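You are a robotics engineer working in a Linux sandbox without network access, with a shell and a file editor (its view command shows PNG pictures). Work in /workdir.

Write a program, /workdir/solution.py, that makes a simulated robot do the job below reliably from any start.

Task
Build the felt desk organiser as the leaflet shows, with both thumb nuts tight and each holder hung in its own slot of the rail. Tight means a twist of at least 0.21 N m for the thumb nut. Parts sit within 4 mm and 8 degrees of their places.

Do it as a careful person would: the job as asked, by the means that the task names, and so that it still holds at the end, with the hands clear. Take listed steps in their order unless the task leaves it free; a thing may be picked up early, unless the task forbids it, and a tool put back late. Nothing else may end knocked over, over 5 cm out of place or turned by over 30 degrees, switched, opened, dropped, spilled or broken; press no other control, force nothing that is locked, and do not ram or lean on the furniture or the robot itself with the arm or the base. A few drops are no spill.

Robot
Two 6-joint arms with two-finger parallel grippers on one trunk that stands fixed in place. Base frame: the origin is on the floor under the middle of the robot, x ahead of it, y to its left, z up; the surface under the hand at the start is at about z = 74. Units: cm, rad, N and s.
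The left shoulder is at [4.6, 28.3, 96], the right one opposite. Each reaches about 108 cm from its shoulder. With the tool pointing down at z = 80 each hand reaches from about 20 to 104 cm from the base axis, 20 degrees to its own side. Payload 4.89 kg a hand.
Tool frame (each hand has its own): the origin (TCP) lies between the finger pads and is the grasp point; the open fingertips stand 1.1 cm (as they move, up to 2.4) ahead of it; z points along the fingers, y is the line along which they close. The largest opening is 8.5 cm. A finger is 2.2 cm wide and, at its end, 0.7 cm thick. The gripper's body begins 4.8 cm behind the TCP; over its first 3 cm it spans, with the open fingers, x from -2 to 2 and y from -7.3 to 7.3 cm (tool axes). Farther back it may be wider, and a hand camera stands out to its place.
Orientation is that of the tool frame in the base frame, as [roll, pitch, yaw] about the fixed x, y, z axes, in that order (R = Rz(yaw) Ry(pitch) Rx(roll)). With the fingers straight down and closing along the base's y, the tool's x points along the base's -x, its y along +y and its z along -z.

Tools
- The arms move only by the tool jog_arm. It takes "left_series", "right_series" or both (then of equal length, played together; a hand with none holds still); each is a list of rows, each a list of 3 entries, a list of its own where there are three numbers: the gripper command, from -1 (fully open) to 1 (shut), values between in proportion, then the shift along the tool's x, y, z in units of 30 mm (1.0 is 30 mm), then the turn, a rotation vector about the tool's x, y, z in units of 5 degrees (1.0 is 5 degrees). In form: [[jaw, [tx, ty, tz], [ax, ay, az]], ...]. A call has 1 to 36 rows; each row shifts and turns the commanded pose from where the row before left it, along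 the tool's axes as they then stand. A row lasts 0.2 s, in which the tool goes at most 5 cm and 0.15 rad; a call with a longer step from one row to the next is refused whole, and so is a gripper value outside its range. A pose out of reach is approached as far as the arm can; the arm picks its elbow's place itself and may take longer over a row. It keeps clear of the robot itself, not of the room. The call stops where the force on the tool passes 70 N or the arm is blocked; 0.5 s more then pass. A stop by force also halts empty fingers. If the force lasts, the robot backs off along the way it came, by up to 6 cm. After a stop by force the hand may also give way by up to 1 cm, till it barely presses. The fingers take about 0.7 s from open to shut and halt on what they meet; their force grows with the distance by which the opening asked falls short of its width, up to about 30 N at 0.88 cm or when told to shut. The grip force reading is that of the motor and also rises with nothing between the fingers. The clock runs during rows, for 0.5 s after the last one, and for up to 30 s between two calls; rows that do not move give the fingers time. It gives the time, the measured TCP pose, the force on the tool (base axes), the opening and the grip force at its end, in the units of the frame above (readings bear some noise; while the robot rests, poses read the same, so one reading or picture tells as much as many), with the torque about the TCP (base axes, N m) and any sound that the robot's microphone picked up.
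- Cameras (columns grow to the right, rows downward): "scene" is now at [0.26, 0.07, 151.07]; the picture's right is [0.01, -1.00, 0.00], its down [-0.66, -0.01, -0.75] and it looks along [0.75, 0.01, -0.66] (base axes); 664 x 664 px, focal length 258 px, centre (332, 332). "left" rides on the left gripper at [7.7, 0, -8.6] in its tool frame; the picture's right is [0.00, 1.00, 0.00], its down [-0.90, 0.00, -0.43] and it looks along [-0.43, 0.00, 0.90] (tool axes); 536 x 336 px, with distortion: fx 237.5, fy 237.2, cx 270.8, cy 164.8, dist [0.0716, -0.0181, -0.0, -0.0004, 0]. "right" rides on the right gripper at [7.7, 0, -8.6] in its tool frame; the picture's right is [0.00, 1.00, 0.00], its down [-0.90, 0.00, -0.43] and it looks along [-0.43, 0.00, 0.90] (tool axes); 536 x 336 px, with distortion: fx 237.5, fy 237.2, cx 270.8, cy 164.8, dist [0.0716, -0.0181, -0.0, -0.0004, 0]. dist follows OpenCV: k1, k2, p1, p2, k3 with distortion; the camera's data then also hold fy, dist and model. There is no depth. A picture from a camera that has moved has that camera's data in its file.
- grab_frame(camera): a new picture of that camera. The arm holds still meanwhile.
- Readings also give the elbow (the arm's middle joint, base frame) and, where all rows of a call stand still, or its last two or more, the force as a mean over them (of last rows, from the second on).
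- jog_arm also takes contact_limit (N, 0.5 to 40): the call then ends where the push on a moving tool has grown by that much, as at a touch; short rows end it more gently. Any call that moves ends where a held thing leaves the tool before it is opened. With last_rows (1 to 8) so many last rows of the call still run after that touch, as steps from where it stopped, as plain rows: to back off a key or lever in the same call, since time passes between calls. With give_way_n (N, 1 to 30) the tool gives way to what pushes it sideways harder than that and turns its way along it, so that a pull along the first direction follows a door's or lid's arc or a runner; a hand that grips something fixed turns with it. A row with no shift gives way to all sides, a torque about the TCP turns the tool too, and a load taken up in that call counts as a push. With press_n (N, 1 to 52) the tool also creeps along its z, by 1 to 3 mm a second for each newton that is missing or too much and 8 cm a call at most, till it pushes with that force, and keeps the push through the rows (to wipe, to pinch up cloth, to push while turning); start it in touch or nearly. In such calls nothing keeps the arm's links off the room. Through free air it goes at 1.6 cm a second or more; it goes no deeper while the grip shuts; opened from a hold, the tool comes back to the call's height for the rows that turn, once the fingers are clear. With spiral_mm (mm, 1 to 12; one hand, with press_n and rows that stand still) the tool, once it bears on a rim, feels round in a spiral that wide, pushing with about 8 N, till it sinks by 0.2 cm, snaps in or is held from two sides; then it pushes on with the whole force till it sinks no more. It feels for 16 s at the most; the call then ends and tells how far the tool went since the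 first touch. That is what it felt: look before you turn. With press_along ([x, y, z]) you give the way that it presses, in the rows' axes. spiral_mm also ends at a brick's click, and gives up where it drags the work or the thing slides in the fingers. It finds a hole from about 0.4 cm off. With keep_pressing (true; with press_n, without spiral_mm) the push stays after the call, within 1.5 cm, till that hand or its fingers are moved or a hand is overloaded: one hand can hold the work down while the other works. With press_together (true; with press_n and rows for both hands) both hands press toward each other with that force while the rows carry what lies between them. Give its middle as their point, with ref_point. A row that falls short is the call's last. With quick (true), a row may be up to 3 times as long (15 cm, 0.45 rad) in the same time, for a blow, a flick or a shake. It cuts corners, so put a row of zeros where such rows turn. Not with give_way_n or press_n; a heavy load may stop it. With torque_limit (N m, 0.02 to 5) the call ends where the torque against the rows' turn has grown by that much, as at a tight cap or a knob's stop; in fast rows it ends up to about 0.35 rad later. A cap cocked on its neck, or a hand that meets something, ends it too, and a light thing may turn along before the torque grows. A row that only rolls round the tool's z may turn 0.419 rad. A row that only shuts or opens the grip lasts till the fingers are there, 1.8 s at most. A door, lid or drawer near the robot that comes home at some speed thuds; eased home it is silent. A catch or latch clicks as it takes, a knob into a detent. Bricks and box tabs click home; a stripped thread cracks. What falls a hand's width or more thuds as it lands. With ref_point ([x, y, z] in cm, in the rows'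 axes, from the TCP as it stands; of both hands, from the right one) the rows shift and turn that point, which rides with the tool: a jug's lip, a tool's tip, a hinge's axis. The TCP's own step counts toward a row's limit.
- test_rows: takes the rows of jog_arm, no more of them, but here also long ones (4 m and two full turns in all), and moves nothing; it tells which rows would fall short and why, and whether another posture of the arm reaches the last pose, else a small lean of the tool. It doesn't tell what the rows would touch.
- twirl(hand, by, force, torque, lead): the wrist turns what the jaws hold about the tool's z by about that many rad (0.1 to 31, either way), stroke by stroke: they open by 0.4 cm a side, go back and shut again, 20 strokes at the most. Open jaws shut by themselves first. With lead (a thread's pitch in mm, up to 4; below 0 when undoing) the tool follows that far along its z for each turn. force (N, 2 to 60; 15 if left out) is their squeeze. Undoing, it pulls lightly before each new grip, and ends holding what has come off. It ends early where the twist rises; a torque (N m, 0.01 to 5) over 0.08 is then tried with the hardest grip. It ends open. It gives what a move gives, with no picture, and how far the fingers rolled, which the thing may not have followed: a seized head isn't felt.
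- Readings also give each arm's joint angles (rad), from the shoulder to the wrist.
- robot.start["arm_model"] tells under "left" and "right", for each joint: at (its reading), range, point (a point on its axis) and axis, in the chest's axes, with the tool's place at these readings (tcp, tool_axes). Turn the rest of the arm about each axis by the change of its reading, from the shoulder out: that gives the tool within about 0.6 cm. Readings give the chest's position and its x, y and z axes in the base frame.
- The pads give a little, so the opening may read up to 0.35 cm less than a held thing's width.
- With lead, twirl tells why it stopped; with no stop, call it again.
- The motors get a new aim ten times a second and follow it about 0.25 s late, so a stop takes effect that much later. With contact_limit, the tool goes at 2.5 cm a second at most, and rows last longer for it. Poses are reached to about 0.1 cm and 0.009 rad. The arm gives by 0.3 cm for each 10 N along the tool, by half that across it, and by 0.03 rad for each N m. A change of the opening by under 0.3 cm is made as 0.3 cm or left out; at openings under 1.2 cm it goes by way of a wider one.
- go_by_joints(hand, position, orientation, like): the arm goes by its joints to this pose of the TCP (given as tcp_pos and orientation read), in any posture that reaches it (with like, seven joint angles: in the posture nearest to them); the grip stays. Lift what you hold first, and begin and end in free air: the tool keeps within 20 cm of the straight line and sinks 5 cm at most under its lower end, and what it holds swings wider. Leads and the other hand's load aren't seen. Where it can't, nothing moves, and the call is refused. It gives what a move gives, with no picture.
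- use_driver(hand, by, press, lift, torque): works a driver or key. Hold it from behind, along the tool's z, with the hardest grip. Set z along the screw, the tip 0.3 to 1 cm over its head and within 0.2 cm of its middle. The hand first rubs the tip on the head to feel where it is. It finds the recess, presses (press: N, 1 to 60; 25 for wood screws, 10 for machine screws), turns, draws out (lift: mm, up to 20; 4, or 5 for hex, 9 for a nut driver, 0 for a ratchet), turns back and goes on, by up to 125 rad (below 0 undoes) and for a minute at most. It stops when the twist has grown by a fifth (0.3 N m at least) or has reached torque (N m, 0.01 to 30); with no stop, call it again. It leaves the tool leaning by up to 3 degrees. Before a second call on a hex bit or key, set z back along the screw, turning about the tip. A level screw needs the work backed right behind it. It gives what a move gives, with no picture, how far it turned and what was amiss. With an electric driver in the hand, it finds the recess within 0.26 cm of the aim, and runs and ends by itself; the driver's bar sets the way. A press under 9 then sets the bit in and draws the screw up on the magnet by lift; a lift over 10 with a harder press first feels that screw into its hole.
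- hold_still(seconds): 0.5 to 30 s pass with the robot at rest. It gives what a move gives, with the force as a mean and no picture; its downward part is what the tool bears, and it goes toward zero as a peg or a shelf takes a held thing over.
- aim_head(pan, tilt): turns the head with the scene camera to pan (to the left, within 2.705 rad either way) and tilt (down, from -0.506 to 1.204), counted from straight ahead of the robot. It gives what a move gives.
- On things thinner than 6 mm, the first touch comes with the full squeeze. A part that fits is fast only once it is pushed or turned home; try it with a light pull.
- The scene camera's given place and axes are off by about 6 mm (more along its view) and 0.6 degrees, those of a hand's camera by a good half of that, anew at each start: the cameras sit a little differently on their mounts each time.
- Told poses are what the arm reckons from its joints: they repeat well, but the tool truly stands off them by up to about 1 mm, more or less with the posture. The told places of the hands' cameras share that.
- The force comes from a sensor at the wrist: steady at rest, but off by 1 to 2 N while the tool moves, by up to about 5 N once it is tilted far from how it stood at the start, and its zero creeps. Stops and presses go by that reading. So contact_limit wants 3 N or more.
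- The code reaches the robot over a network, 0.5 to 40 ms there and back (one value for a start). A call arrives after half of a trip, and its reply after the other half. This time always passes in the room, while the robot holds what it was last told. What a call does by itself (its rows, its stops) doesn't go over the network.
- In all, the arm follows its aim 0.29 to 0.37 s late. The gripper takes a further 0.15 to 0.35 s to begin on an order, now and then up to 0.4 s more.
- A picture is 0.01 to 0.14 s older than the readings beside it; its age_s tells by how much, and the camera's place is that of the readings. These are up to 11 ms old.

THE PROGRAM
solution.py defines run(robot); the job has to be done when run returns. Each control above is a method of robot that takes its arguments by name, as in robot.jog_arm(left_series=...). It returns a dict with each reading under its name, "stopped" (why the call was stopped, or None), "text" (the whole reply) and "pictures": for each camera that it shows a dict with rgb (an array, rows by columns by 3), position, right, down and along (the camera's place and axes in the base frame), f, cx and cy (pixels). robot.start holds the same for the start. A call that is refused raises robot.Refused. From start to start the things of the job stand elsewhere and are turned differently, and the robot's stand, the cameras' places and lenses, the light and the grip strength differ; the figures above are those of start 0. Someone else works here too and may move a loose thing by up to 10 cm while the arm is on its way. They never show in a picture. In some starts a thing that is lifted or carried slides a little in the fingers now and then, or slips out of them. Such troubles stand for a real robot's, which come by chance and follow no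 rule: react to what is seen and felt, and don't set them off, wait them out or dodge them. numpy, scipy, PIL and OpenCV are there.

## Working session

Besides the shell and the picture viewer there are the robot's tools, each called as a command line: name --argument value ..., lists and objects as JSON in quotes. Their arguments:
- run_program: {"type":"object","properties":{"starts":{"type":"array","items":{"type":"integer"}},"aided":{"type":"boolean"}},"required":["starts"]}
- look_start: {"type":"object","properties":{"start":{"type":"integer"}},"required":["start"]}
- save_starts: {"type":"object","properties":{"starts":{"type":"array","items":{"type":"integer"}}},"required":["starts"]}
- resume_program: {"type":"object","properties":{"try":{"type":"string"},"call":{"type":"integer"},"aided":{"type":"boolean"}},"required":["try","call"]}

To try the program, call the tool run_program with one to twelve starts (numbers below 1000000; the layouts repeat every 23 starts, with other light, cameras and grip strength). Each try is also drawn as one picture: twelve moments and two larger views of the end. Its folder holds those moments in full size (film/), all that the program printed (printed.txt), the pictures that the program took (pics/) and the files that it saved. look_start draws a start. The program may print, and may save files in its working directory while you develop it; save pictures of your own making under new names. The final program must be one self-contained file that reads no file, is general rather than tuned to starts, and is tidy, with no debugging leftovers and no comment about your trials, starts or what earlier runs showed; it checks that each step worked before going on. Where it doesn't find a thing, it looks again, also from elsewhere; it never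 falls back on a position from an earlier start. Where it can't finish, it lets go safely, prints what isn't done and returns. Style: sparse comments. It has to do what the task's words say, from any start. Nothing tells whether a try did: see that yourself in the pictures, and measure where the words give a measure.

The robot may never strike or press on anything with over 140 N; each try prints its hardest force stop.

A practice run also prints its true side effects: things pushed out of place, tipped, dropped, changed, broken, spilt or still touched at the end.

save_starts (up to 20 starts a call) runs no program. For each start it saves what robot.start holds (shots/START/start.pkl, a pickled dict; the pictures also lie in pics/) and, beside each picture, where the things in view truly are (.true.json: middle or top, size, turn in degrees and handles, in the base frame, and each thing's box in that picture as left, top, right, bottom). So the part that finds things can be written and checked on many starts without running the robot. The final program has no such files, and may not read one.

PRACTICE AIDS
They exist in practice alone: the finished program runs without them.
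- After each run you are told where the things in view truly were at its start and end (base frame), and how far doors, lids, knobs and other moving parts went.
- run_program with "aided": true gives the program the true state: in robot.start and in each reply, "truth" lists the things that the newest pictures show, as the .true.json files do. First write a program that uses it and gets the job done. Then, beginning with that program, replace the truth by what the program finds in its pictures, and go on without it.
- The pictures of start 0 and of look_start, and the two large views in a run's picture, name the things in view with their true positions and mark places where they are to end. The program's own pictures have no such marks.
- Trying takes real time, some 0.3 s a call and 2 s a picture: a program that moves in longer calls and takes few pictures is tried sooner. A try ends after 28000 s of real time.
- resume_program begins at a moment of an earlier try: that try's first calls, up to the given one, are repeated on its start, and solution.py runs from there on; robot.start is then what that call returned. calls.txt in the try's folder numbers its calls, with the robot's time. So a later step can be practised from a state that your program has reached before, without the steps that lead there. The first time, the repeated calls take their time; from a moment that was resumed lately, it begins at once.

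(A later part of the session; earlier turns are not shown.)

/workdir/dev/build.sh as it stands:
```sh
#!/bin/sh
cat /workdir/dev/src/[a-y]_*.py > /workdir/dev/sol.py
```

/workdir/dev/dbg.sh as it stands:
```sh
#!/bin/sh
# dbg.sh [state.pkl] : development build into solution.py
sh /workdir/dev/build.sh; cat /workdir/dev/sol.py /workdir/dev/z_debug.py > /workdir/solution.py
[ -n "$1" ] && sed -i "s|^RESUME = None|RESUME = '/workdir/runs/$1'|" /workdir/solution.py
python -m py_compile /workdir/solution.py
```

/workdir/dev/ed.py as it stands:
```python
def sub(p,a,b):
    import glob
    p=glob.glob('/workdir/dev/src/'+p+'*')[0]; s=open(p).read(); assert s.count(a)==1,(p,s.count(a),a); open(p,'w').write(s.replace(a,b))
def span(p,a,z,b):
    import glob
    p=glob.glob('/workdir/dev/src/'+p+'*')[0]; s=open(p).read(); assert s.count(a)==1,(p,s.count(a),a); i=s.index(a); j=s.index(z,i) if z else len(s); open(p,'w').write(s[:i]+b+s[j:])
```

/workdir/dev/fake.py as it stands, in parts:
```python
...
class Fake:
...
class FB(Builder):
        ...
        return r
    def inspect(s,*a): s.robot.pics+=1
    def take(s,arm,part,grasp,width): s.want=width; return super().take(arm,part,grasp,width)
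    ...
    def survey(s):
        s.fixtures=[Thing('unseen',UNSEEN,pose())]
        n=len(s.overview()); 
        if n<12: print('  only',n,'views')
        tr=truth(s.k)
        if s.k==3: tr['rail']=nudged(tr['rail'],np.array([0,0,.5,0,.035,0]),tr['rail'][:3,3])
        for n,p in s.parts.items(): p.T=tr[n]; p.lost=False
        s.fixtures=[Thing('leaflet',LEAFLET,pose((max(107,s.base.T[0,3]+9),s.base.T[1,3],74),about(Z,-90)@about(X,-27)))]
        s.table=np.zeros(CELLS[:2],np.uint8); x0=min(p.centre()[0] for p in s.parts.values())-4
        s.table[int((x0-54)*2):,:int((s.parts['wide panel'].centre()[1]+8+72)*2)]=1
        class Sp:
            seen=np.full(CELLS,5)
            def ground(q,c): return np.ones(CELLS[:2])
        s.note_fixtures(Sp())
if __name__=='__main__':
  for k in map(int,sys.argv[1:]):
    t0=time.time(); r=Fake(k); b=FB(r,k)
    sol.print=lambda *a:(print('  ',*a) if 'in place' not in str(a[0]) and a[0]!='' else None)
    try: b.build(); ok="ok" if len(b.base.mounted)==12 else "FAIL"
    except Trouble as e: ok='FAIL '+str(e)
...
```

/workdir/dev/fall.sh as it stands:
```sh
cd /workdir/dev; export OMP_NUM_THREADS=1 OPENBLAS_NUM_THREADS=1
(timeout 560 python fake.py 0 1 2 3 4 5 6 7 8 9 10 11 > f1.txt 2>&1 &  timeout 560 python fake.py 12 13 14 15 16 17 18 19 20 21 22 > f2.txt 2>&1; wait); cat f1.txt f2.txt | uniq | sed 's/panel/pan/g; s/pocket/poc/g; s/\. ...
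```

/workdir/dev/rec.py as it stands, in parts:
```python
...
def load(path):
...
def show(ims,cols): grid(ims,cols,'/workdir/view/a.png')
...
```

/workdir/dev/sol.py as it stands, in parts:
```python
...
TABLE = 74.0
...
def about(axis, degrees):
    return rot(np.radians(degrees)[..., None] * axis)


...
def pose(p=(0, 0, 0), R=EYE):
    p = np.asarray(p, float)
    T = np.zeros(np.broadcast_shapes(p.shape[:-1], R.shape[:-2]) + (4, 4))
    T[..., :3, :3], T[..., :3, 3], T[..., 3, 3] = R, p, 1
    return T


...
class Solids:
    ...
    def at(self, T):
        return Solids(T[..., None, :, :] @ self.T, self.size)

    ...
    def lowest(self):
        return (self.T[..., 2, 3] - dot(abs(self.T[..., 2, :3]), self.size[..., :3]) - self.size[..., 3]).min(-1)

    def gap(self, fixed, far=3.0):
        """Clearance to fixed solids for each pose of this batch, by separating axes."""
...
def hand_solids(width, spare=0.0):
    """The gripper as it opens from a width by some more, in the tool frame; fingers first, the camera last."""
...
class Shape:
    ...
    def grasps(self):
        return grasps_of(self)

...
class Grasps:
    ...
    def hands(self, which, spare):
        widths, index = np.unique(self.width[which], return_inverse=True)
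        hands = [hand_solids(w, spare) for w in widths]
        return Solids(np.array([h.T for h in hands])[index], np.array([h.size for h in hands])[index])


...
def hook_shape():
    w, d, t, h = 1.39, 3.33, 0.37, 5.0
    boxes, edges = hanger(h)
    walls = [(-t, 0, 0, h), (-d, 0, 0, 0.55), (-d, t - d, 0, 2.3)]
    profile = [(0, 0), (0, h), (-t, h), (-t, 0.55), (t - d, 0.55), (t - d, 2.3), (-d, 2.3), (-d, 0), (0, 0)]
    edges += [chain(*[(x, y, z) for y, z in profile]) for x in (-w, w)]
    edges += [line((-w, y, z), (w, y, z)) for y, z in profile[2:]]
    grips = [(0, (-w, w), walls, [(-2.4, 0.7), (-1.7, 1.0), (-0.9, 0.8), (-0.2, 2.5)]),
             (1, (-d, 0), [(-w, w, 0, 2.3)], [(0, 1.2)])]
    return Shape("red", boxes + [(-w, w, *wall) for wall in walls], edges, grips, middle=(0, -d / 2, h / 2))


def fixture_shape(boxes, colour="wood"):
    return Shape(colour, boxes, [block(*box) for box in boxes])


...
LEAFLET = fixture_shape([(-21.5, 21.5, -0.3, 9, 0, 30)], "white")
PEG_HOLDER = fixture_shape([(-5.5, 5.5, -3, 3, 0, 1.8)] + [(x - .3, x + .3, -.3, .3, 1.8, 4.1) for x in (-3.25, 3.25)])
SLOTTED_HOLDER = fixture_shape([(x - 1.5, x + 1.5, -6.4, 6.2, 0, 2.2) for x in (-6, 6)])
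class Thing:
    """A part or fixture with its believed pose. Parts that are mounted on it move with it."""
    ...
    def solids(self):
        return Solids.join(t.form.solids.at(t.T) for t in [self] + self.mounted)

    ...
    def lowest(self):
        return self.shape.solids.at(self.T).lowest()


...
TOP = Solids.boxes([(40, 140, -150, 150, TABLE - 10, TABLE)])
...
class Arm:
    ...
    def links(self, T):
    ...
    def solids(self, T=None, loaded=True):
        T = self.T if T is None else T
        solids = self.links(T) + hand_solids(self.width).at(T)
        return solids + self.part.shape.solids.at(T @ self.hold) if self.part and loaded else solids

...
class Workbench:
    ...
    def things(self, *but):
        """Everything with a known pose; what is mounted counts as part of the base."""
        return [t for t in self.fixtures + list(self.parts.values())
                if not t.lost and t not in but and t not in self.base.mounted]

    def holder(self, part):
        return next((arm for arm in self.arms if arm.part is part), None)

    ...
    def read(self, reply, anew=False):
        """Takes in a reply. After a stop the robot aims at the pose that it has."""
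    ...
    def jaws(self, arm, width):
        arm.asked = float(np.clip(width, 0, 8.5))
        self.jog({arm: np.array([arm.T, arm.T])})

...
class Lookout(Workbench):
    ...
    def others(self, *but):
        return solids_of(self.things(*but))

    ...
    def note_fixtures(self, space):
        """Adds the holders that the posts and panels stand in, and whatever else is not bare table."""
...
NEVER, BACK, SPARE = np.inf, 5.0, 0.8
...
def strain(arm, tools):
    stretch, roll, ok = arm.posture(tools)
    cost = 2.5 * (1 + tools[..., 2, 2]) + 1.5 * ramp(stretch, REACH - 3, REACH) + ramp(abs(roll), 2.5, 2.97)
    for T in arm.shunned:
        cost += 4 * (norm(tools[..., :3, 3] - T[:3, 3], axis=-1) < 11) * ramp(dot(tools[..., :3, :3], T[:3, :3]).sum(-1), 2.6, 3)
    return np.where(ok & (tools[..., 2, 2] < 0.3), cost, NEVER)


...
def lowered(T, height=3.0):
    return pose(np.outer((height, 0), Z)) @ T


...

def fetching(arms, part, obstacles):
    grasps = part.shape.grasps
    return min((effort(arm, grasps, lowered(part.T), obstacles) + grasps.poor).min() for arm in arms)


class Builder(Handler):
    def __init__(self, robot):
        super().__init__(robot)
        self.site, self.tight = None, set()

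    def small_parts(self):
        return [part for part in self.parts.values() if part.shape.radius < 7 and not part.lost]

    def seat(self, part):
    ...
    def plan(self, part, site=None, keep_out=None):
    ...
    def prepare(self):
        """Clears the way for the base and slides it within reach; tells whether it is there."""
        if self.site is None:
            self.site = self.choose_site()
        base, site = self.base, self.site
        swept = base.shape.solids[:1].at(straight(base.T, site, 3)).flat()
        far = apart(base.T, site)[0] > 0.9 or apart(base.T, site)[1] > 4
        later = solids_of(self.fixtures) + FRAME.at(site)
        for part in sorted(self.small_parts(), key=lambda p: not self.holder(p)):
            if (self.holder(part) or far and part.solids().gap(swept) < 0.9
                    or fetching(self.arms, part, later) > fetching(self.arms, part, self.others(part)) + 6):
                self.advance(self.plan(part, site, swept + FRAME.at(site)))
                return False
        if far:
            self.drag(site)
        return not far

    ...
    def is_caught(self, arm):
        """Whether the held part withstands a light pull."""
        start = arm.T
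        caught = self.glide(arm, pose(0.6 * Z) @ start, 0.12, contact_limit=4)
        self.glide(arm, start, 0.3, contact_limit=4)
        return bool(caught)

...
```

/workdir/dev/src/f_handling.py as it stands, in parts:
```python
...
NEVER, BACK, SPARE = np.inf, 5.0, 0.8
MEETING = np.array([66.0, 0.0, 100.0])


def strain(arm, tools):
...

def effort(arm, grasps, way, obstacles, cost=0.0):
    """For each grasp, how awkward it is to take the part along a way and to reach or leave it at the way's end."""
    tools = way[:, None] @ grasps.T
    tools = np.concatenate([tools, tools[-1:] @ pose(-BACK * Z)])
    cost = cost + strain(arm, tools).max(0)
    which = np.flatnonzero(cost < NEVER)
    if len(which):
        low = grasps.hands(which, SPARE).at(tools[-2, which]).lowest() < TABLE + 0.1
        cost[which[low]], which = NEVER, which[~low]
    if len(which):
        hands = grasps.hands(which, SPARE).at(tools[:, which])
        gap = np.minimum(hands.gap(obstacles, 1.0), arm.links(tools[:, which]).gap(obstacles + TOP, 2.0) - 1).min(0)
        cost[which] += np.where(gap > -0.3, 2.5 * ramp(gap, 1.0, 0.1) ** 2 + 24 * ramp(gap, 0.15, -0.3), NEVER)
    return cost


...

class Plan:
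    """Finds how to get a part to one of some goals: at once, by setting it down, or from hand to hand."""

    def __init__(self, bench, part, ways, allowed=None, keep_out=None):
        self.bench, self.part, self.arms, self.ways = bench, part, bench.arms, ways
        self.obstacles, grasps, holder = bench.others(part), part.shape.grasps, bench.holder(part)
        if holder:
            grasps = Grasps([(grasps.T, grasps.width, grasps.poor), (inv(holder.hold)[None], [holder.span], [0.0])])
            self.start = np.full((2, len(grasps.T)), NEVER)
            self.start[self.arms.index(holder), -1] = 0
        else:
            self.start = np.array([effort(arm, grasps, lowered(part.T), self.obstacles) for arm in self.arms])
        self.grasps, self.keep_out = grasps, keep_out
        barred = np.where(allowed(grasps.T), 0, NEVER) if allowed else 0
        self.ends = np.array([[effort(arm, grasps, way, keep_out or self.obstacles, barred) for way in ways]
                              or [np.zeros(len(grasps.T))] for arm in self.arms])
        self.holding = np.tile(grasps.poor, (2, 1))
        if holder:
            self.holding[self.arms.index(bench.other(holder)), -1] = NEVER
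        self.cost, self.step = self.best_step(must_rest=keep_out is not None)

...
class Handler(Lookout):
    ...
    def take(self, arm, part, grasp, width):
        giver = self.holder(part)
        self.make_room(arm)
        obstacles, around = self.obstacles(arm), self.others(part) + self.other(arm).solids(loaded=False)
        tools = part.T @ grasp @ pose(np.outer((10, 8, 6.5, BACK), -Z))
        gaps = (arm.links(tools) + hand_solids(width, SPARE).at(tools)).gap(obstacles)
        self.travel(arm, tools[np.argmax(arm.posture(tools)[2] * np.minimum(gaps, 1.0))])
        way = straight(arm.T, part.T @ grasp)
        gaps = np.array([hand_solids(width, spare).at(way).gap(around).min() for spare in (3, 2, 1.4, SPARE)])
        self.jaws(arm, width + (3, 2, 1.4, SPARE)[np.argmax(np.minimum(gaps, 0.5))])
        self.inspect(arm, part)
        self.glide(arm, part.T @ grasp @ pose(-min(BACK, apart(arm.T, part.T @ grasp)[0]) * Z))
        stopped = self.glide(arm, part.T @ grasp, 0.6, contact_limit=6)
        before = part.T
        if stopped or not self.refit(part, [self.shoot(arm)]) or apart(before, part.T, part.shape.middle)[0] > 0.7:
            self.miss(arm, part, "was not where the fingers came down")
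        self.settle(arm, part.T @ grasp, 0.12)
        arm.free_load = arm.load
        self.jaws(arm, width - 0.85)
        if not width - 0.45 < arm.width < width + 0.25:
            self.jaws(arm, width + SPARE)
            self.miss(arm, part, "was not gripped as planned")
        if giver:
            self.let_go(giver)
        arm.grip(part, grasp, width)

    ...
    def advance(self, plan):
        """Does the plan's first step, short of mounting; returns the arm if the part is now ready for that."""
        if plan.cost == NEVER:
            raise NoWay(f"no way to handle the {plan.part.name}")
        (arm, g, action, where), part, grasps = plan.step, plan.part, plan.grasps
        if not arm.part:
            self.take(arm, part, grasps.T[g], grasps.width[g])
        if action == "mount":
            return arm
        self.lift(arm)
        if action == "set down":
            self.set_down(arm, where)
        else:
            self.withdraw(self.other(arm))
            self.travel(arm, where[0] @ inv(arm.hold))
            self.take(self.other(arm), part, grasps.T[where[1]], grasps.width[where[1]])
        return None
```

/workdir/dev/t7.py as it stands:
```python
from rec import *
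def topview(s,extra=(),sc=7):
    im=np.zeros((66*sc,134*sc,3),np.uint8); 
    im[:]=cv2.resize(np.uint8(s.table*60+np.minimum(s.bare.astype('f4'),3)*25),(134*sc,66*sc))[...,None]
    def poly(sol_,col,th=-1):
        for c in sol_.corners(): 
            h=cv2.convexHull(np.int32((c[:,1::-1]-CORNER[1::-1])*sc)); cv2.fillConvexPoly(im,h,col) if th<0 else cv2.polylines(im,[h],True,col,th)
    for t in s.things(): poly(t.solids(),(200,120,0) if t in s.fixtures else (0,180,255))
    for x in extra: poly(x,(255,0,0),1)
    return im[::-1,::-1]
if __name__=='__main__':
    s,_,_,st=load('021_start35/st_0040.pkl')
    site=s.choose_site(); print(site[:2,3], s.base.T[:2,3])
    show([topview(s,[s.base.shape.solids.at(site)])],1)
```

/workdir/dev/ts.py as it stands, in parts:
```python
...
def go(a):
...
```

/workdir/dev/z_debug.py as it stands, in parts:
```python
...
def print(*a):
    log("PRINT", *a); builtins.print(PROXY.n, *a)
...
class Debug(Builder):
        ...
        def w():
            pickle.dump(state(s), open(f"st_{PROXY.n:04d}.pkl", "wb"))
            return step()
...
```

```bash
cd /workdir/dev; export OMP_NUM_THREADS=1 OPENBLAS_NUM_THREADS=1; cd real; rm 0.pkl 1.pkl 2.pkl 4.pkl 6.pkl 8.pkl 13.pkl 14.pkl 16.pkl 18.pkl 20.pkl 22.pkl; cd ..; python - <<'E'
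import re
s=open('fake.py').read()
s=s.replace("        s.note_fixtures(Sp())\n","""        s.note_fixtures(Sp())
        if os.path.exists(f'/workdir/dev/real/{s.k}.pkl'):
            st=pickle.load(open(f'/workdir/dev/real/{s.k}.pkl','rb')); s.table,s.bare=st['table'],st['bare']
            s.fixtures=[Thing(n,{"leaflet":LEAFLET,"peg holder":PEG_HOLDER,"slotted holder":SLOTTED_HOLDER}.get(n) or fixture_shape(b),T) for n,T,b in st['fixtures']]
            if s.k==3: s.parts['rail'].T=st['parts']['rail']
""")
s=s.replace("    def inspect(s,*a)","    def is_caught(s,arm): return True\n    def inspect(s,*a)")
open('fake.py','w').write(s)
E
python - <<'E'
from fake import *
from t7 import topview,show
ims=[]
for k,name in ((7,'cable hook'),(5,'pen cup'),(15,'cable hook'),(10,'top bar')):
    r=Fake(k); b=FB(r,k); sol.print=lambda *a:None
    b.overview=lambda:[0]*12
    b.survey(); p=b.parts[name]; g=p.shape.grasps
    ims.append(topview(b,sc=6))
    for a in b.arms:
        tools=lowered(p.T)[:,None]@g.T; tools=np.concatenate([tools,tools[-1:]@pose(-BACK*Z)])
        st=strain(a,tools).max(0); w=np.flatnonzero(st<NEVER)
        low=g.hands(w,SPARE).at(tools[1,w]).lowest()>TABLE+.1; w=w[low]
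        print(k,name,a.name,'reach',len(w),'of',len(st))
        if len(w):
            G={t.name+str(i):np.minimum(g.hands(w,SPARE).at(tools[:,w]).gap(t.solids()),a.links(tools[:,w]).gap(t.solids())-1).min(0) for i,t in enumerate(b.things(p))}
            G['top']=a.links(tools[:,w]).gap(TOP).min(0)-1
            for i in np.argsort(st[w]+g.poor[w])[:8]: print('    ',round(st[w[i]]+g.poor[w[i]],1),tools[1,w[i],:3,2].round(2),tools[1,w[i],:3,0].round(2),{n:round(v[i],1) for n,v in G.items() if v[i]<.5})
show(ims,2)
E
```

```text
Traceback (most recent call last):
  File "<stdin>", line 12, in <module>
  File "/workdir/dev/sol.py", line 94, in at
    return Solids(T[..., None, :, :] @ self.T, self.size)
                  ~~~~~~~~~~~~~~~~~~~^~~~~~~~
ValueError: matmul: Input operand 1 has a mismatch in its core dimension 0, with gufunc signature (n?,k),(k,m?)->(n?,m?) (size 0 is different from 4)
```

View /workdir/view/a.png

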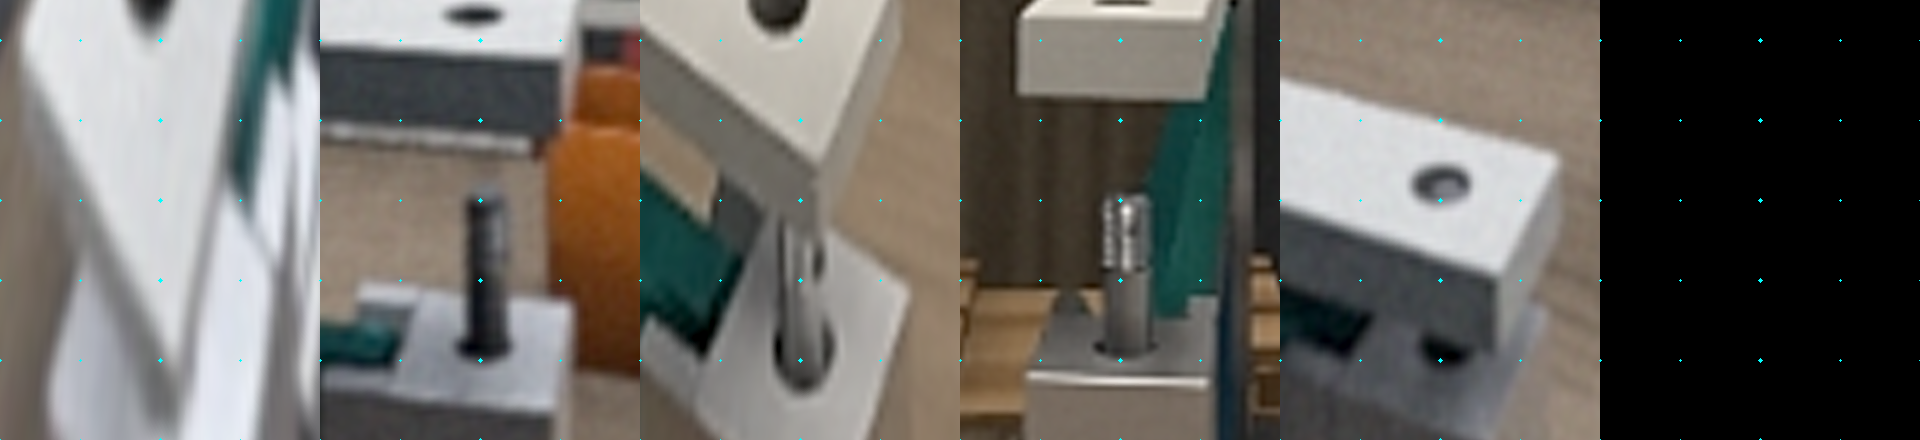

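```bash
cd /workdir/dev; export OMP_NUM_THREADS=1 OPENBLAS_NUM_THREADS=1; cat > why.py <<'E'
from fake import *
from t7 import topview,show
def setup(k):
    r=Fake(k); b=FB(r,k); sol.print=lambda *a:None
    b.overview=lambda:[0]*12
    b.survey(); return b
def why(b,p,n=8):
    g=p.shape.grasps
    for a in b.arms:
        tools=lowered(p.T)[:,None]@g.T; tools=np.concatenate([tools,tools[-1:]@pose(-BACK*Z)])
        st=strain(a,tools).max(0); w=np.flatnonzero(st<NEVER)
        if len(w): w=w[g.hands(w,SPARE).at(tools[1,w]).lowest()>TABLE+.1]
        print(p.name,a.name,'reach',len(w),'of',len(st))
        if len(w):
            G={t.name+str(i):np.minimum(g.hands(w,SPARE).at(tools[:,w]).gap(t.solids()),a.links(tools[:,w]).gap(t.solids())-1).min(0) for i,t in enumerate(b.things(p))}
            G['top']=a.links(tools[:,w]).gap(TOP).min(0)-1
            for i in np.argsort(st[w]+g.poor[w])[:n]: print('    ',round(st[w[i]]+g.poor[w[i]],1),tools[1,w[i],:3,2].round(2),tools[1,w[i],:3,0].round(2),{n:round(float(v[i]),1) for n,v in G.items() if v[i]<.5})
if __name__=='__main__':
    ims=[]
    for k,name in ((7,'cable hook'),(5,'pen cup'),(15,'cable hook'),(10,'top bar')):
        b=setup(k); ims.append(topview(b,sc=6)); print(k); why(b,b.parts[name])
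    show(ims,2)
E
python why.py
```

```text
7
cable hook left reach 0 of 556
cable hook right reach 0 of 556
5
pen cup left reach 0 of 1468
pen cup right reach 20 of 1468
     1.2 [ 0.5   0.05 -0.87] [-0.86 -0.09 -0.5 ] {'base4': -3.0}
     1.2 [ 0.5   0.05 -0.87] [-0.86 -0.09 -0.5 ] {'base4': -3.0}
     1.3 [ 0.5   0.05 -0.87] [-0.86 -0.09 -0.5 ] {'base4': -1.9}
     1.4 [ 0.7   0.07 -0.71] [-0.7  -0.07 -0.71] {'base4': -3.6}
     1.5 [ 0.7   0.07 -0.71] [-0.7  -0.07 -0.71] {'base4': -3.6}
     1.5 [ 0.7   0.07 -0.71] [-0.7  -0.07 -0.71] {'base4': -3.6}
     1.6 [ 0.26  0.03 -0.97] [-0.96 -0.1  -0.26] {'base4': -0.3}
     1.6 [ 0.5   0.05 -0.87] [-0.86 -0.09 -0.5 ] {'base4': -1.2}
15
cable hook left reach 0 of 556
cable hook right reach 18 of 556
     1.7 [ 0.39  0.31 -0.87] [-0.68 -0.53 -0.5 ] {'base3': -2.2, 'first post8': -0.5}
     1.9 [ 0.39  0.31 -0.87] [0.68 0.53 0.5 ] {'base3': -2.2, 'first post8': -0.5}
     2.0 [ 0.39  0.31 -0.87] [-0.68 -0.53 -0.5 ] {'base3': -2.2, 'first post8': -0.5}
     2.2 [ 0.39  0.31 -0.87] [0.68 0.53 0.5 ] {'base3': -2.2, 'first post8': -0.5}
     2.3 [ 0.56  0.44 -0.71] [-0.56 -0.44 -0.71] {'peg holder1': 0.4, 'base3': -3.1, 'first post8': -2.5}
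     2.5 [ 0.39  0.31 -0.87] [-0.68 -0.53 -0.5 ] {'base3': -3.1, 'first post8': -2.3}
     2.6 [ 0.56  0.44 -0.71] [0.56 0.44 0.71] {'base3': -3.1, 'first post8': -2.5}
     2.7 [ 0.39  0.31 -0.87] [-0.68 -0.53 -0.5 ] {'base3': -2.2, 'first post8': -0.5}
10
top bar left reach 50 of 656
     1.1 [ 0.  0. -1.] [-1.   -0.09 -0.  ] {'rail11': -1.2}
     1.5 [ 0.  0. -1.] [-1.   -0.09 -0.  ] {'rail11': -1.2}
     1.5 [ 0.26  0.02 -0.97] [-0.96 -0.08 -0.26] {'rail11': -1.2}
     1.9 [ 0.  0. -1.] [-1.   -0.09 -0.  ] {'rail11': -0.9}
     1.9 [ 0.26  0.02 -0.97] [-0.96 -0.08 -0.26] {'rail11': -1.2}
     1.9 [ 0.  0. -1.] [1.   0.09 0.  ] {'rail11': -1.2}
     2.0 [ 0.26  0.02 -0.97] [-0.96 -0.08 -0.26] {'rail11': -1.2}
     2.1 [ 0.26  0.02 -0.97] [-0.96 -0.08 -0.26] {'rail11': -1.0}
top bar right reach 10 of 656
     3.0 [ 0.5   0.04 -0.87] [-0.86 -0.08 -0.5 ] {'rail11': -1.3}
     3.1 [ 0.26  0.02 -0.97] [-0.96 -0.08 -0.26] {'rail11': -1.2}
     3.6 [ 0.5   0.04 -0.87] [0.86 0.08 0.5 ] {'rail11': -1.3}
     3.6 [ 0.26  0.02 -0.97] [0.96 0.08 0.26] {'rail11': -1.2}
     3.6 [ 0.5   0.04 -0.87] [-0.86 -0.08 -0.5 ] {'rail11': -1.3}
     3.7 [ 0.26  0.02 -0.97] [-0.96 -0.08 -0.26] {'rail11': -1.0}
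     3.7 [ 0.5   0.04 -0.87] [-0.86 -0.08 -0.5 ] {'rail11': -1.2}
     4.1 [ 0.26  0.02 -0.97] [0.96 0.08 0.26] {'rail11': -1.0}
```

View /workdir/view/a.png

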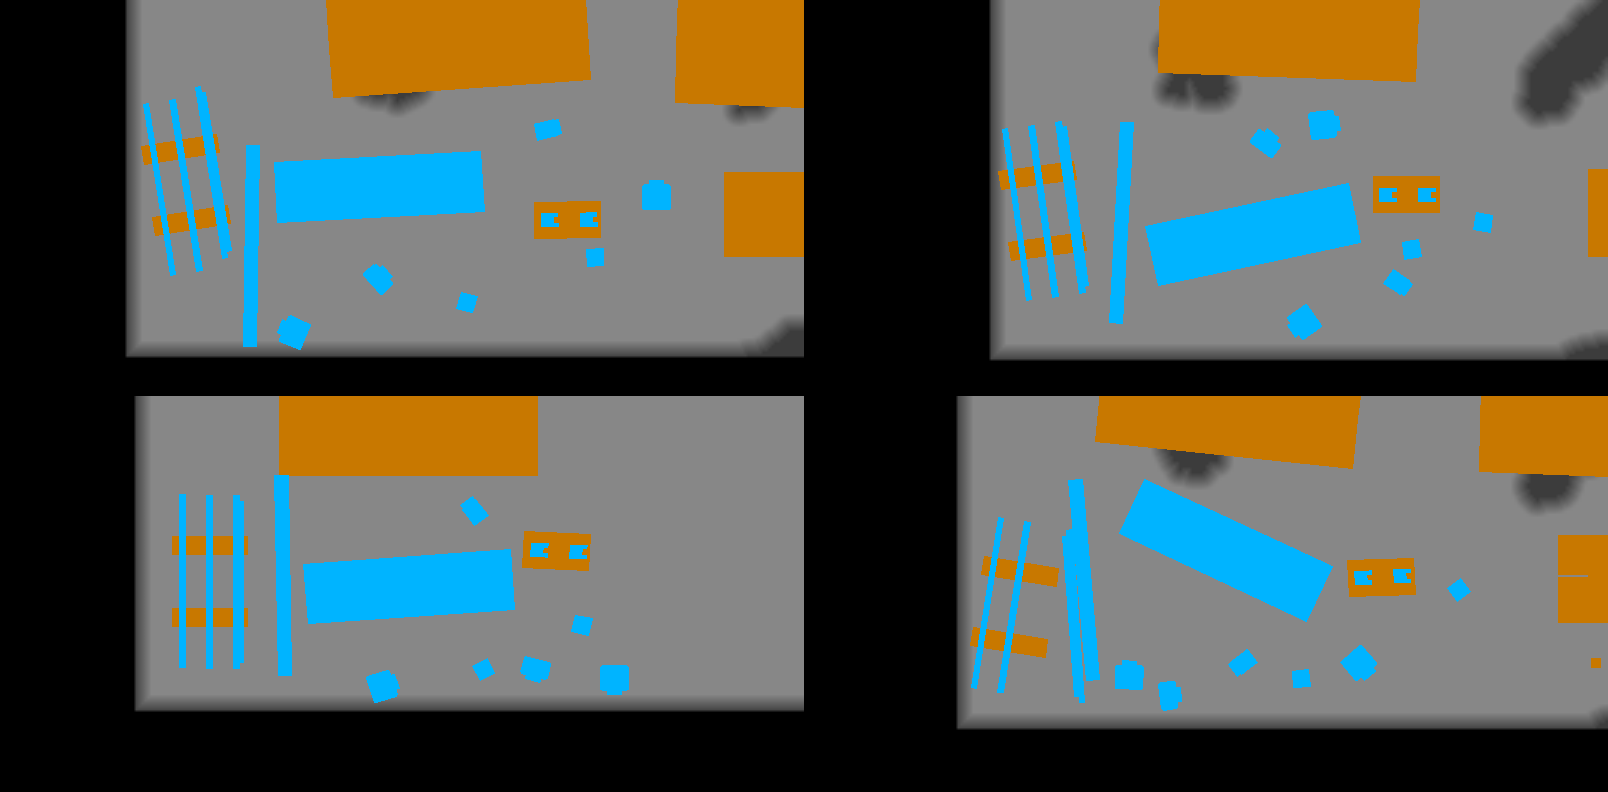

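```bash
cd /workdir/dev; export OMP_NUM_THREADS=1 OPENBLAS_NUM_THREADS=1; python - <<'E'
from ed import *
sub('b_','(1, (-d, 0), [(-w, w, 0, 2.3)], [(0, 1.2)])]','(1, (-d, 0), [(-w, w, 0, 2.3)], [(x, 1.1) for x in (-0.6, 0, 0.6)])]')
E
sh build.sh; python - <<'E'
from why import *
b=setup(7); p=b.parts['cable hook']
for n in('first post','second post'): b.parts[n].lost=True
why(b,p)
g=p.shape.grasps; w=g.width>3
print(np.unique(np.c_[g.T[w][:,:3,2].round(2),g.T[w][:,:3,3].round(1),g.poor[w].round(1)],axis=0)[:60])
E
```

```text
cable hook left reach 0 of 740
cable hook right reach 2 of 740
     2.2 [ 0.69  0.16 -0.71] [-0.69 -0.16 -0.71] {'peg holder2': -0.0}
     3.1 [ 0.69  0.16 -0.71] [0.69 0.16 0.71] {}
[[-1.    0.    0.    1.1  -1.7   1.1   0.6 ]
 [-1.    0.    0.    1.2  -1.7   1.1   0.7 ]
 [-1.    0.    0.    1.7  -1.7   1.1   0.8 ]
 [-1.    0.    0.    1.8  -1.7   1.1   0.8 ]
 [-1.    0.    0.    1.9  -1.7   1.1   0.8 ]
 [-1.    0.    0.    2.4  -1.7   1.1   1.  ]
 [-1.    0.    0.    2.5  -1.7   1.1   1.  ]
 [-1.    0.    0.    3.1  -1.7   1.1   1.5 ]
 [-0.97  0.   -0.26  1.3  -1.7   1.5   0.7 ]
 [-0.97  0.   -0.26  1.3  -1.7   1.6   0.7 ]
 [-0.97  0.   -0.26  1.7  -1.7   1.4   0.8 ]
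 [-0.97  0.   -0.26  1.8  -1.7   1.6   0.8 ]
 [-0.97  0.   -0.26  1.8  -1.7   1.8   0.8 ]
 [-0.97  0.   -0.26  2.4  -1.7   1.6   1.  ]
 [-0.97  0.   -0.26  2.4  -1.7   1.8   1.  ]
 [-0.97  0.   -0.26  3.   -1.7   1.8   1.5 ]
 [-0.97  0.    0.26  1.3  -1.7   0.6   0.7 ]
 [-0.97  0.    0.26  1.3  -1.7   0.7   0.7 ]
 [-0.97  0.    0.26  1.7  -1.7   0.8   0.8 ]
 [-0.97  0.    0.26  1.8  -1.7   0.4   0.9 ]
 [-0.97  0.    0.26  1.8  -1.7   0.6   0.8 ]
 [-0.97  0.    0.26  2.4  -1.7   0.4   1.1 ]
 [-0.97  0.    0.26  2.4  -1.7   0.6   1.  ]
 [-0.97  0.    0.26  3.   -1.7   0.4   1.5 ]
 [-0.87  0.   -0.5   1.4  -1.7   1.9   0.7 ]
 [-0.87  0.   -0.5   1.6  -1.7   1.7   0.8 ]
 [-0.87  0.   -0.5   1.6  -1.7   2.    0.8 ]
 [-0.87  0.   -0.5   2.2  -1.7   2.    1.  ]
 [-0.87  0.   -0.5   2.2  -1.7   2.4   1.  ]
 [-0.87  0.   -0.5   2.8  -1.7   2.4   1.5 ]
 [-0.87  0.    0.5   1.4  -1.7  -0.    0.9 ]
 [-0.87  0.    0.5   1.4  -1.7   0.3   0.8 ]
 [-0.87  0.    0.5   1.6  -1.7  -0.2   0.9 ]
 [-0.87  0.    0.5   1.6  -1.7   0.2   0.8 ]
 [-0.87  0.    0.5   1.6  -1.7   0.5   0.8 ]
 [-0.87  0.    0.5   2.2  -1.7  -0.2   1.1 ]
 [-0.87  0.    0.5   2.2  -1.7   0.2   1.  ]
 [-0.87  0.    0.5   2.8  -1.7  -0.2   1.6 ]
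 [-0.71  0.   -0.71  1.9  -1.7   2.4   0.9 ]
 [-0.71  0.   -0.71  2.4  -1.7   2.9   1.5 ]
 [-0.71  0.    0.71  0.2  -1.7   0.3   0.7 ]
 [-0.71  0.    0.71  0.7  -1.7  -0.2   0.8 ]
 [-0.71  0.    0.71  0.8  -1.7   0.3   0.7 ]
 [-0.71  0.    0.71  1.2  -1.7  -0.7   1.  ]
 [-0.71  0.    0.71  1.3  -1.7  -0.2   0.8 ]
 [-0.71  0.    0.71  1.4  -1.7   0.3   0.8 ]
 [-0.71  0.    0.71  1.8  -1.7  -0.7   1.2 ]
 [-0.71  0.    0.71  1.9  -1.7  -0.2   1.  ]
 [-0.71  0.    0.71  2.4  -1.7  -0.7   1.6 ]
 [-0.5   0.    0.87 -0.   -1.7   0.1   0.7 ]
 [-0.5   0.    0.87  0.3  -1.7  -0.5   0.9 ]
 [-0.5   0.    0.87  0.6  -1.7   0.1   0.7 ]
 [-0.5   0.    0.87  0.7  -1.7  -1.1   1.1 ]
 [-0.5   0.    0.87  0.9  -1.7  -0.5   0.9 ]
 [-0.5   0.    0.87  1.2  -1.7   0.1   0.8 ]
 [-0.5   0.    0.87  1.3  -1.7  -1.1   1.2 ]
 [-0.5   0.    0.87  1.5  -1.7  -0.5   1.  ]
 [-0.5   0.    0.87  1.9  -1.7  -1.1   1.6 ]
 [-0.26  0.    0.97 -0.3  -1.7   0.    0.8 ]
 [-0.26  0.    0.97 -0.1  -1.7  -0.7   0.9 ]]
```

```bash
cd /workdir/dev; export OMP_NUM_THREADS=1 OPENBLAS_NUM_THREADS=1; python - <<'E'
from ed import *
sub('f_','''MEETING = np.array([66.0, 0.0, 100.0])
''','''MEETING = np.array([66.0, 0.0, 100.0])
LEANS = pose(R=about(X, np.array([0, -9, 9])))
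''')
sub('f_','def effort(arm, grasps, way, obstacles, cost=0.0):','def effort(arm, grasps, way, obstacles, cost=0.0, lean=LEANS[0]):')
sub('f_','tools = way[:, None] @ grasps.T\n','tools = way[:, None] @ grasps.T @ lean\n')
sub('f_','''class Plan:
''','''def fetching(arms, part, obstacles):
    """The effort to pick a part up, by lean, arm and grasp. A small part lines itself up with a leaning hand."""
    leans = zip((0, 5, 5), LEANS[:3 if part.shape.radius < 7 else 1])
    return np.array([[effort(arm, part.shape.grasps, lowered(part.T), obstacles, fee, lean) for arm in arms]
                     for fee, lean in leans])


class Plan:
''')
sub('f_','''            self.start = np.array([effort(arm, grasps, lowered(part.T), self.obstacles) for arm in self.arms])
''','''            efforts = fetching(self.arms, part, self.obstacles)
            self.start, self.leans = efforts.min(0), dict(zip(self.arms, efforts.argmin(0)))
''')
sub('f_','''            self.take(arm, part, grasps.T[g], grasps.width[g])
''','''            self.take(arm, part, grasps.T[g] @ LEANS[plan.leans[arm][g]], grasps.width[g])
            arm.hold = inv(grasps.T[g])
''')
sub('f_','''        gaps = np.array([hand_solids(width, spare).at(way).gap(around).min() for spare in (3, 2, 1.4, SPARE)])
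        self.jaws(arm, width + (3, 2, 1.4, SPARE)[np.argmax(np.minimum(gaps, 0.5))])
''','''        hands = {spare: hand_solids(width + spare).at(way) for spare in (3, 2, 1.4, SPARE)}
        gaps = {spare: min(h.gap(around).min(), h.lowest().min() - TABLE + 0.45, 0.5) for spare, h in hands.items()}
        self.jaws(arm, width + max(gaps, key=gaps.get))
''')
span('g_','def fetching(','class Builder','')
sub('g_','''            if (self.holder(part) or far and part.solids().gap(swept) < 0.9
                    or fetching(self.arms, part, later) > fetching(self.arms, part, self.others(part)) + 6):
''','''            now, then = (fetching(self.arms, part, around).min() for around in (self.others(part), later))
            if self.holder(part) or far and part.solids().gap(swept) < 0.9 or then > now + 6:
''')
E
sed -n '/def take/,/def miss/p' src/f_handling.py; sh build.sh; sh fall.sh
```

```text
    def take(self, arm, part, grasp, width):
        giver = self.holder(part)
        self.make_room(arm)
        obstacles, around = self.obstacles(arm), self.others(part) + self.other(arm).solids(loaded=False)
        tools = part.T @ grasp @ pose(np.outer((10, 8, 6.5, BACK), -Z))
        gaps = (arm.links(tools) + hand_solids(width, SPARE).at(tools)).gap(obstacles)
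        self.travel(arm, tools[np.argmax(arm.posture(tools)[2] * np.minimum(gaps, 1.0))])
        way = straight(arm.T, part.T @ grasp)
        hands = {spare: hand_solids(width + spare).at(way) for spare in (3, 2, 1.4, SPARE)}
        gaps = {spare: min(h.gap(around).min(), h.lowest().min() - TABLE + 0.45, 0.5) for spare, h in hands.items()}
        self.jaws(arm, width + max(gaps, key=gaps.get))
        self.inspect(arm, part)
        self.glide(arm, part.T @ grasp @ pose(-min(BACK, apart(arm.T, part.T @ grasp)[0]) * Z))
        stopped = self.glide(arm, part.T @ grasp, 0.6, contact_limit=6)
        before = part.T
        if stopped or not self.refit(part, [self.shoot(arm)]) or apart(before, part.T, part.shape.middle)[0] > 0.7:
            self.miss(arm, part, "was not where the fingers came down")
        self.settle(arm, part.T @ grasp, 0.12)
        arm.free_load = arm.load
        self.jaws(arm, width - 0.85)
        if not width - 0.45 < arm.width < width + 0.25:
            self.jaws(arm, width + SPARE)
            self.miss(arm, part, "was not gripped as planned")
        if giver:
            self.let_go(giver)
        arm.grip(part, grasp, width)

    def miss(self, arm, part, how):
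0 ok nut:lSET6.4 DRAG[90,-4]->[80,-1],4 post:r2.8 post:r2.4 pan:l1 rail:l1.5 pan:l0.7 bar:l1.9 nut:l1.9 nut:r1.9 hook:l2.1 poc:l1.4 dish:l2.4 cup:r2.3 
1 ok dish:rSET5.6 poc:rSET6 hook:lSET8.7 DRAG[90,-6]->[72,-6],16 post:r1.5 post:r1.7 pan:l0.4 rail:l1.3 pan:l0.5 bar:l1.3 nut:r7 nut:r2.1 hook:l2.3 poc:r1.4 dish:r2 cup:r2.3 
2 ok cup:rSET5.5 poc:rSET5.5 DRAG[91,-14]->[71,-12],4 post:r2.7 post:r1.7 pan:l0.4 rail:l1.3 pan:l0.5 bar:l1.4 nut:r1.9 nut:r1.9 hook:rSET9.7 hook:r2.4 poc:r0.9 dish:r3 cup:r2.3 
3 ok cup:lSET5.5 poc:rSET5.2 hook:lSET6.7 DRAG[89,-2]->[77,-2],4 post:r2.4 post:r3.9 pan:l0.4 rail:l4.9 pan:l0.5 bar:l1.7 nut:l7 nut:r1.9 hook:l2.1 poc:l0.9 dish:l2.9 cup:l2.3 
4 ok cup:rSET5.8 dish:rSET6 poc:lSET5.4 hook:rSET6.8 DRAG[97,-5]->[77,-3],12 post:r2.4 post:r1.5 pan:l1.2 rail:l1.3 pan:l0.5 bar:l1.7 nut:rSET7.3 nut:l1.9 nut:r1.9 hook:r2.1 poc:l0.9 dish:r2 cup:r2.3 
5 ok dish:rSET5 DRAG[83,-13]->[70,-13],12 post:r1.5 post:r1.5 pan:l0.4 rail:l1.3 pan:l0.5 bar:l1.3 nut:r1.9 nut:r1.9 hook:rSET6.7 hook:r2.1 poc:r1.7 dish:r2 cup:rSET8.1 cup:r2.3 
6 ok dish:rSET5.3 hook:lSET7.3 DRAG[90,-1]->[80,-0],16 post:r2.4 post:r3.1 pan:l0.8 rail:l1.4 pan:l0.7 bar:l1.8 nut:l1.9 nut:r2.1 hook:l2.4 poc:rSET5.2 poc:r0.9 dish:r2 cup:l2.8 
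7 ok poc:lSET5.2 DRAG[91,-1]->[78,-3],4 post:r1.7 post:r1.5 pan:l0.4 rail:l1.3 pan:l0.5 bar:l1.9 nut:l1.9 nut:r1.9 hook:rSET9.7 hook:r2.1 poc:l0.9 dish:l2.3 cup:r2.3 
8 ok cup:rSET5.5 poc:rSET5.2 hook:rSET7.4 DRAG[97,-0]->[79,0],12 post:r2.4 post:r1.5 pan:l0.4 rail:l1.3 pan:l0.5 bar:l2.1 nut:rSET6.8 nut:l1.9 nut:r1.9 hook:r2.1 poc:l0.9 dish:l2 cup:l2.3 
9 ok dish:rSET5.2 poc:rSET5.5 DRAG[85,-6]->[72,-8],16 post:r1.6 post:r1.7 pan:l0.4 rail:l1.3 pan:l0.5 bar:l1.3 nut:r1.9 nut:r1.9 hook:lSET8.8 hook:l2.5 poc:r0.9 dish:r2 cup:rSET9.3 cup:r2.3 
10 ok dish:rSET5.6 poc:rSET5.6 hook:lSET6.9 nut:rSET6.5 DRAG[93,-8]->[70,-8],24 post:r1.5 post:r1.7 pan:l0.4 rail:l2.3 pan:l0.5 bar:l1.3 nut:r1.9 nut:r1.9 hook:l2.2 poc:r0.9 dish:r2 cup:r3.9 
11 ok cup:rSET6.1 dish:rSET5.1 poc:lSET5.7 hook:lSET7.5 nut:rSET7 nut:lSET7.2 DRAG[99,-4]->[71,-1],8 post:r1.5 post:r1.7 pan:l0.4 rail:l1.3 pan:l0.5 bar:l1.8 nut:r1.9 nut:l1.9 hook:l2.2 poc:l1 dish:r2 cup:r2.3 
12 ok DRAG[91,8]->[88,8],8 post:l1.9 post:r1.5 pan:l2.1 rail:l3.4 pan:l1.3 bar:l3 nut:rSET8.5 nut:l2.6 nut:r4.4 hook:r2.1 poc:l2.8 dish:l2.4 cup:l2.3 
13 ok dish:lSET5 poc:lSET5.5 hook:rSET6.8 DRAG[94,-6]->[74,-8],0 post:r1.9 post:r2 pan:l0.4 rail:l1.3 pan:l0.5 bar:l1.5 nut:r2.1 nut:r7.3 hook:r2.1 poc:l0.9 dish:l2 cup:r2.3 
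14 ok cup:rSET6 dish:rSET5.2 hook:rSET6.8 DRAG[92,-3]->[77,-2],4 post:r1.7 post:r1.5 pan:l0.4 rail:l1.3 pan:l0.5 bar:l1.8 nut:rSET12.6 nut:l2 nut:r7 hook:r2.1 poc:r0.9 dish:r2 cup:r2.3 
15 ok dish:rSET5.2 nut:rSET6.5 DRAG[90,-6]->[77,-6],4 post:r2.4 post:r2.2 pan:l1 rail:l1.6 pan:l0.7 bar:l1.8 nut:rSET6.8 nut:l1.9 nut:r1.9 hook:r3.5 poc:rSET6 poc:r0.9 dish:r2 cup:r2.7 
16 ok dish:rSET5.1 poc:lSET5.4 hook:rSET6.7 DRAG[84,-10]->[71,-12],4 post:r1.5 post:r1.5 pan:l0.4 rail:l1.3 pan:l0.5 bar:l1.5 nut:rSET6.8 nut:r1.9 nut:r1.9 hook:r2.1 poc:r0.9 dish:r2 cup:r2.3 
17 ok cup:rSET5.6 dish:lSET5.1 hook:lSET6.7 nut:rSET6.6 DRAG[90,-11]->[70,-13],0 post:r1.5 post:r1.5 pan:l0.4 rail:l1.3 pan:l0.5 bar:l1.3 nut:rSET7.4 nut:r1.9 nut:r1.9 hook:l2.1 poc:r3 dish:l2 cup:r2.3 
18 ok cup:rSET5.7 dish:lSET5 poc:rSET5.5 nut:rSET6.5 nut:rSET6.6 DRAG[89,-11]->[70,-13],4 post:r2.4 post:r1.5 pan:l0.4 rail:l1.3 pan:l0.5 bar:l1.8 nut:r1.9 nut:r1.9 hook:r2.1 poc:r0.9 dish:l2 cup:r2.3 
19 ok dish:rSET5 poc:rSET5.5 hook:rSET6.9 nut:rSET6.7 DRAG[96,-11]->[71,-13],0 post:r1.9 post:r1.5 pan:l0.5 rail:l1.3 pan:l0.5 bar:l1.7 nut:r1.9 nut:r1.9 hook:r2.1 poc:r0.9 dish:r2 cup:r2.3 
20 ok dish:lSET5 poc:lSET5.5 hook:rSET6.8 nut:rSET6.7 DRAG[93,-7]->[75,-8],16 post:r1.7 post:r1.5 pan:l0.5 rail:l1.3 pan:l0.5 bar:l1.7 nut:r1.9 nut:r1.9 hook:r2.1 poc:l0.9 dish:l2 cup:r3.1 
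21 ok dish:lSET4.9 poc:lSET5.2 nut:rSET6.9 DRAG[96,-7]->[79,-4],16 post:r1.9 post:r1.7 pan:l1.1 rail:l1.5 pan:l0.7 bar:l1.9 nut:r1.9 nut:r2.3 hook:r2.1 poc:l0.9 dish:l2 cup:rSET7 cup:l2.3 
22 ok cup:rSET5.7 dish:rSET5 poc:lSET5.5 nut:lSET6.8 DRAG[96,-5]->[78,-5],0 post:r1.7 post:r1.5 pan:l1.4 rail:l1.8 pan:l0.7 bar:l2.1 nut:l1.9 nut:r8.5 hook:r3 poc:l0.9 dish:r2 cup:r2.3 
```

```bash
cd /workdir/dev; export OMP_NUM_THREADS=1 OPENBLAS_NUM_THREADS=1; python - <<'E'
from ed import *
sub('f_','zip((0, 5, 5), LEANS','zip((0, 8, 8), LEANS')
E
sh dbg.sh; timeout 500 python - <<'E'
import sys; sys.argv=['x']
import resource
from ts import *
import ts
def pics(d,skip0=True):
    return [(f[:-4].split('_')[-1],load(f)) for f in sorted(glob.glob(d+'/pics/*.png'))[:18] if 'scene' not in f and not(skip0 and '/000_' in f)]
ts.pics=pics
go('021_start28')
print(resource.getrusage(0).ru_maxrss//1024)
E
```

```text
021_start28 ['leaf', 'peg ', 'slot', 'stra'] [[0.15, -0.43, -0.12], [-0.01, 0.26, -0.55]] 45 s  []
394
```

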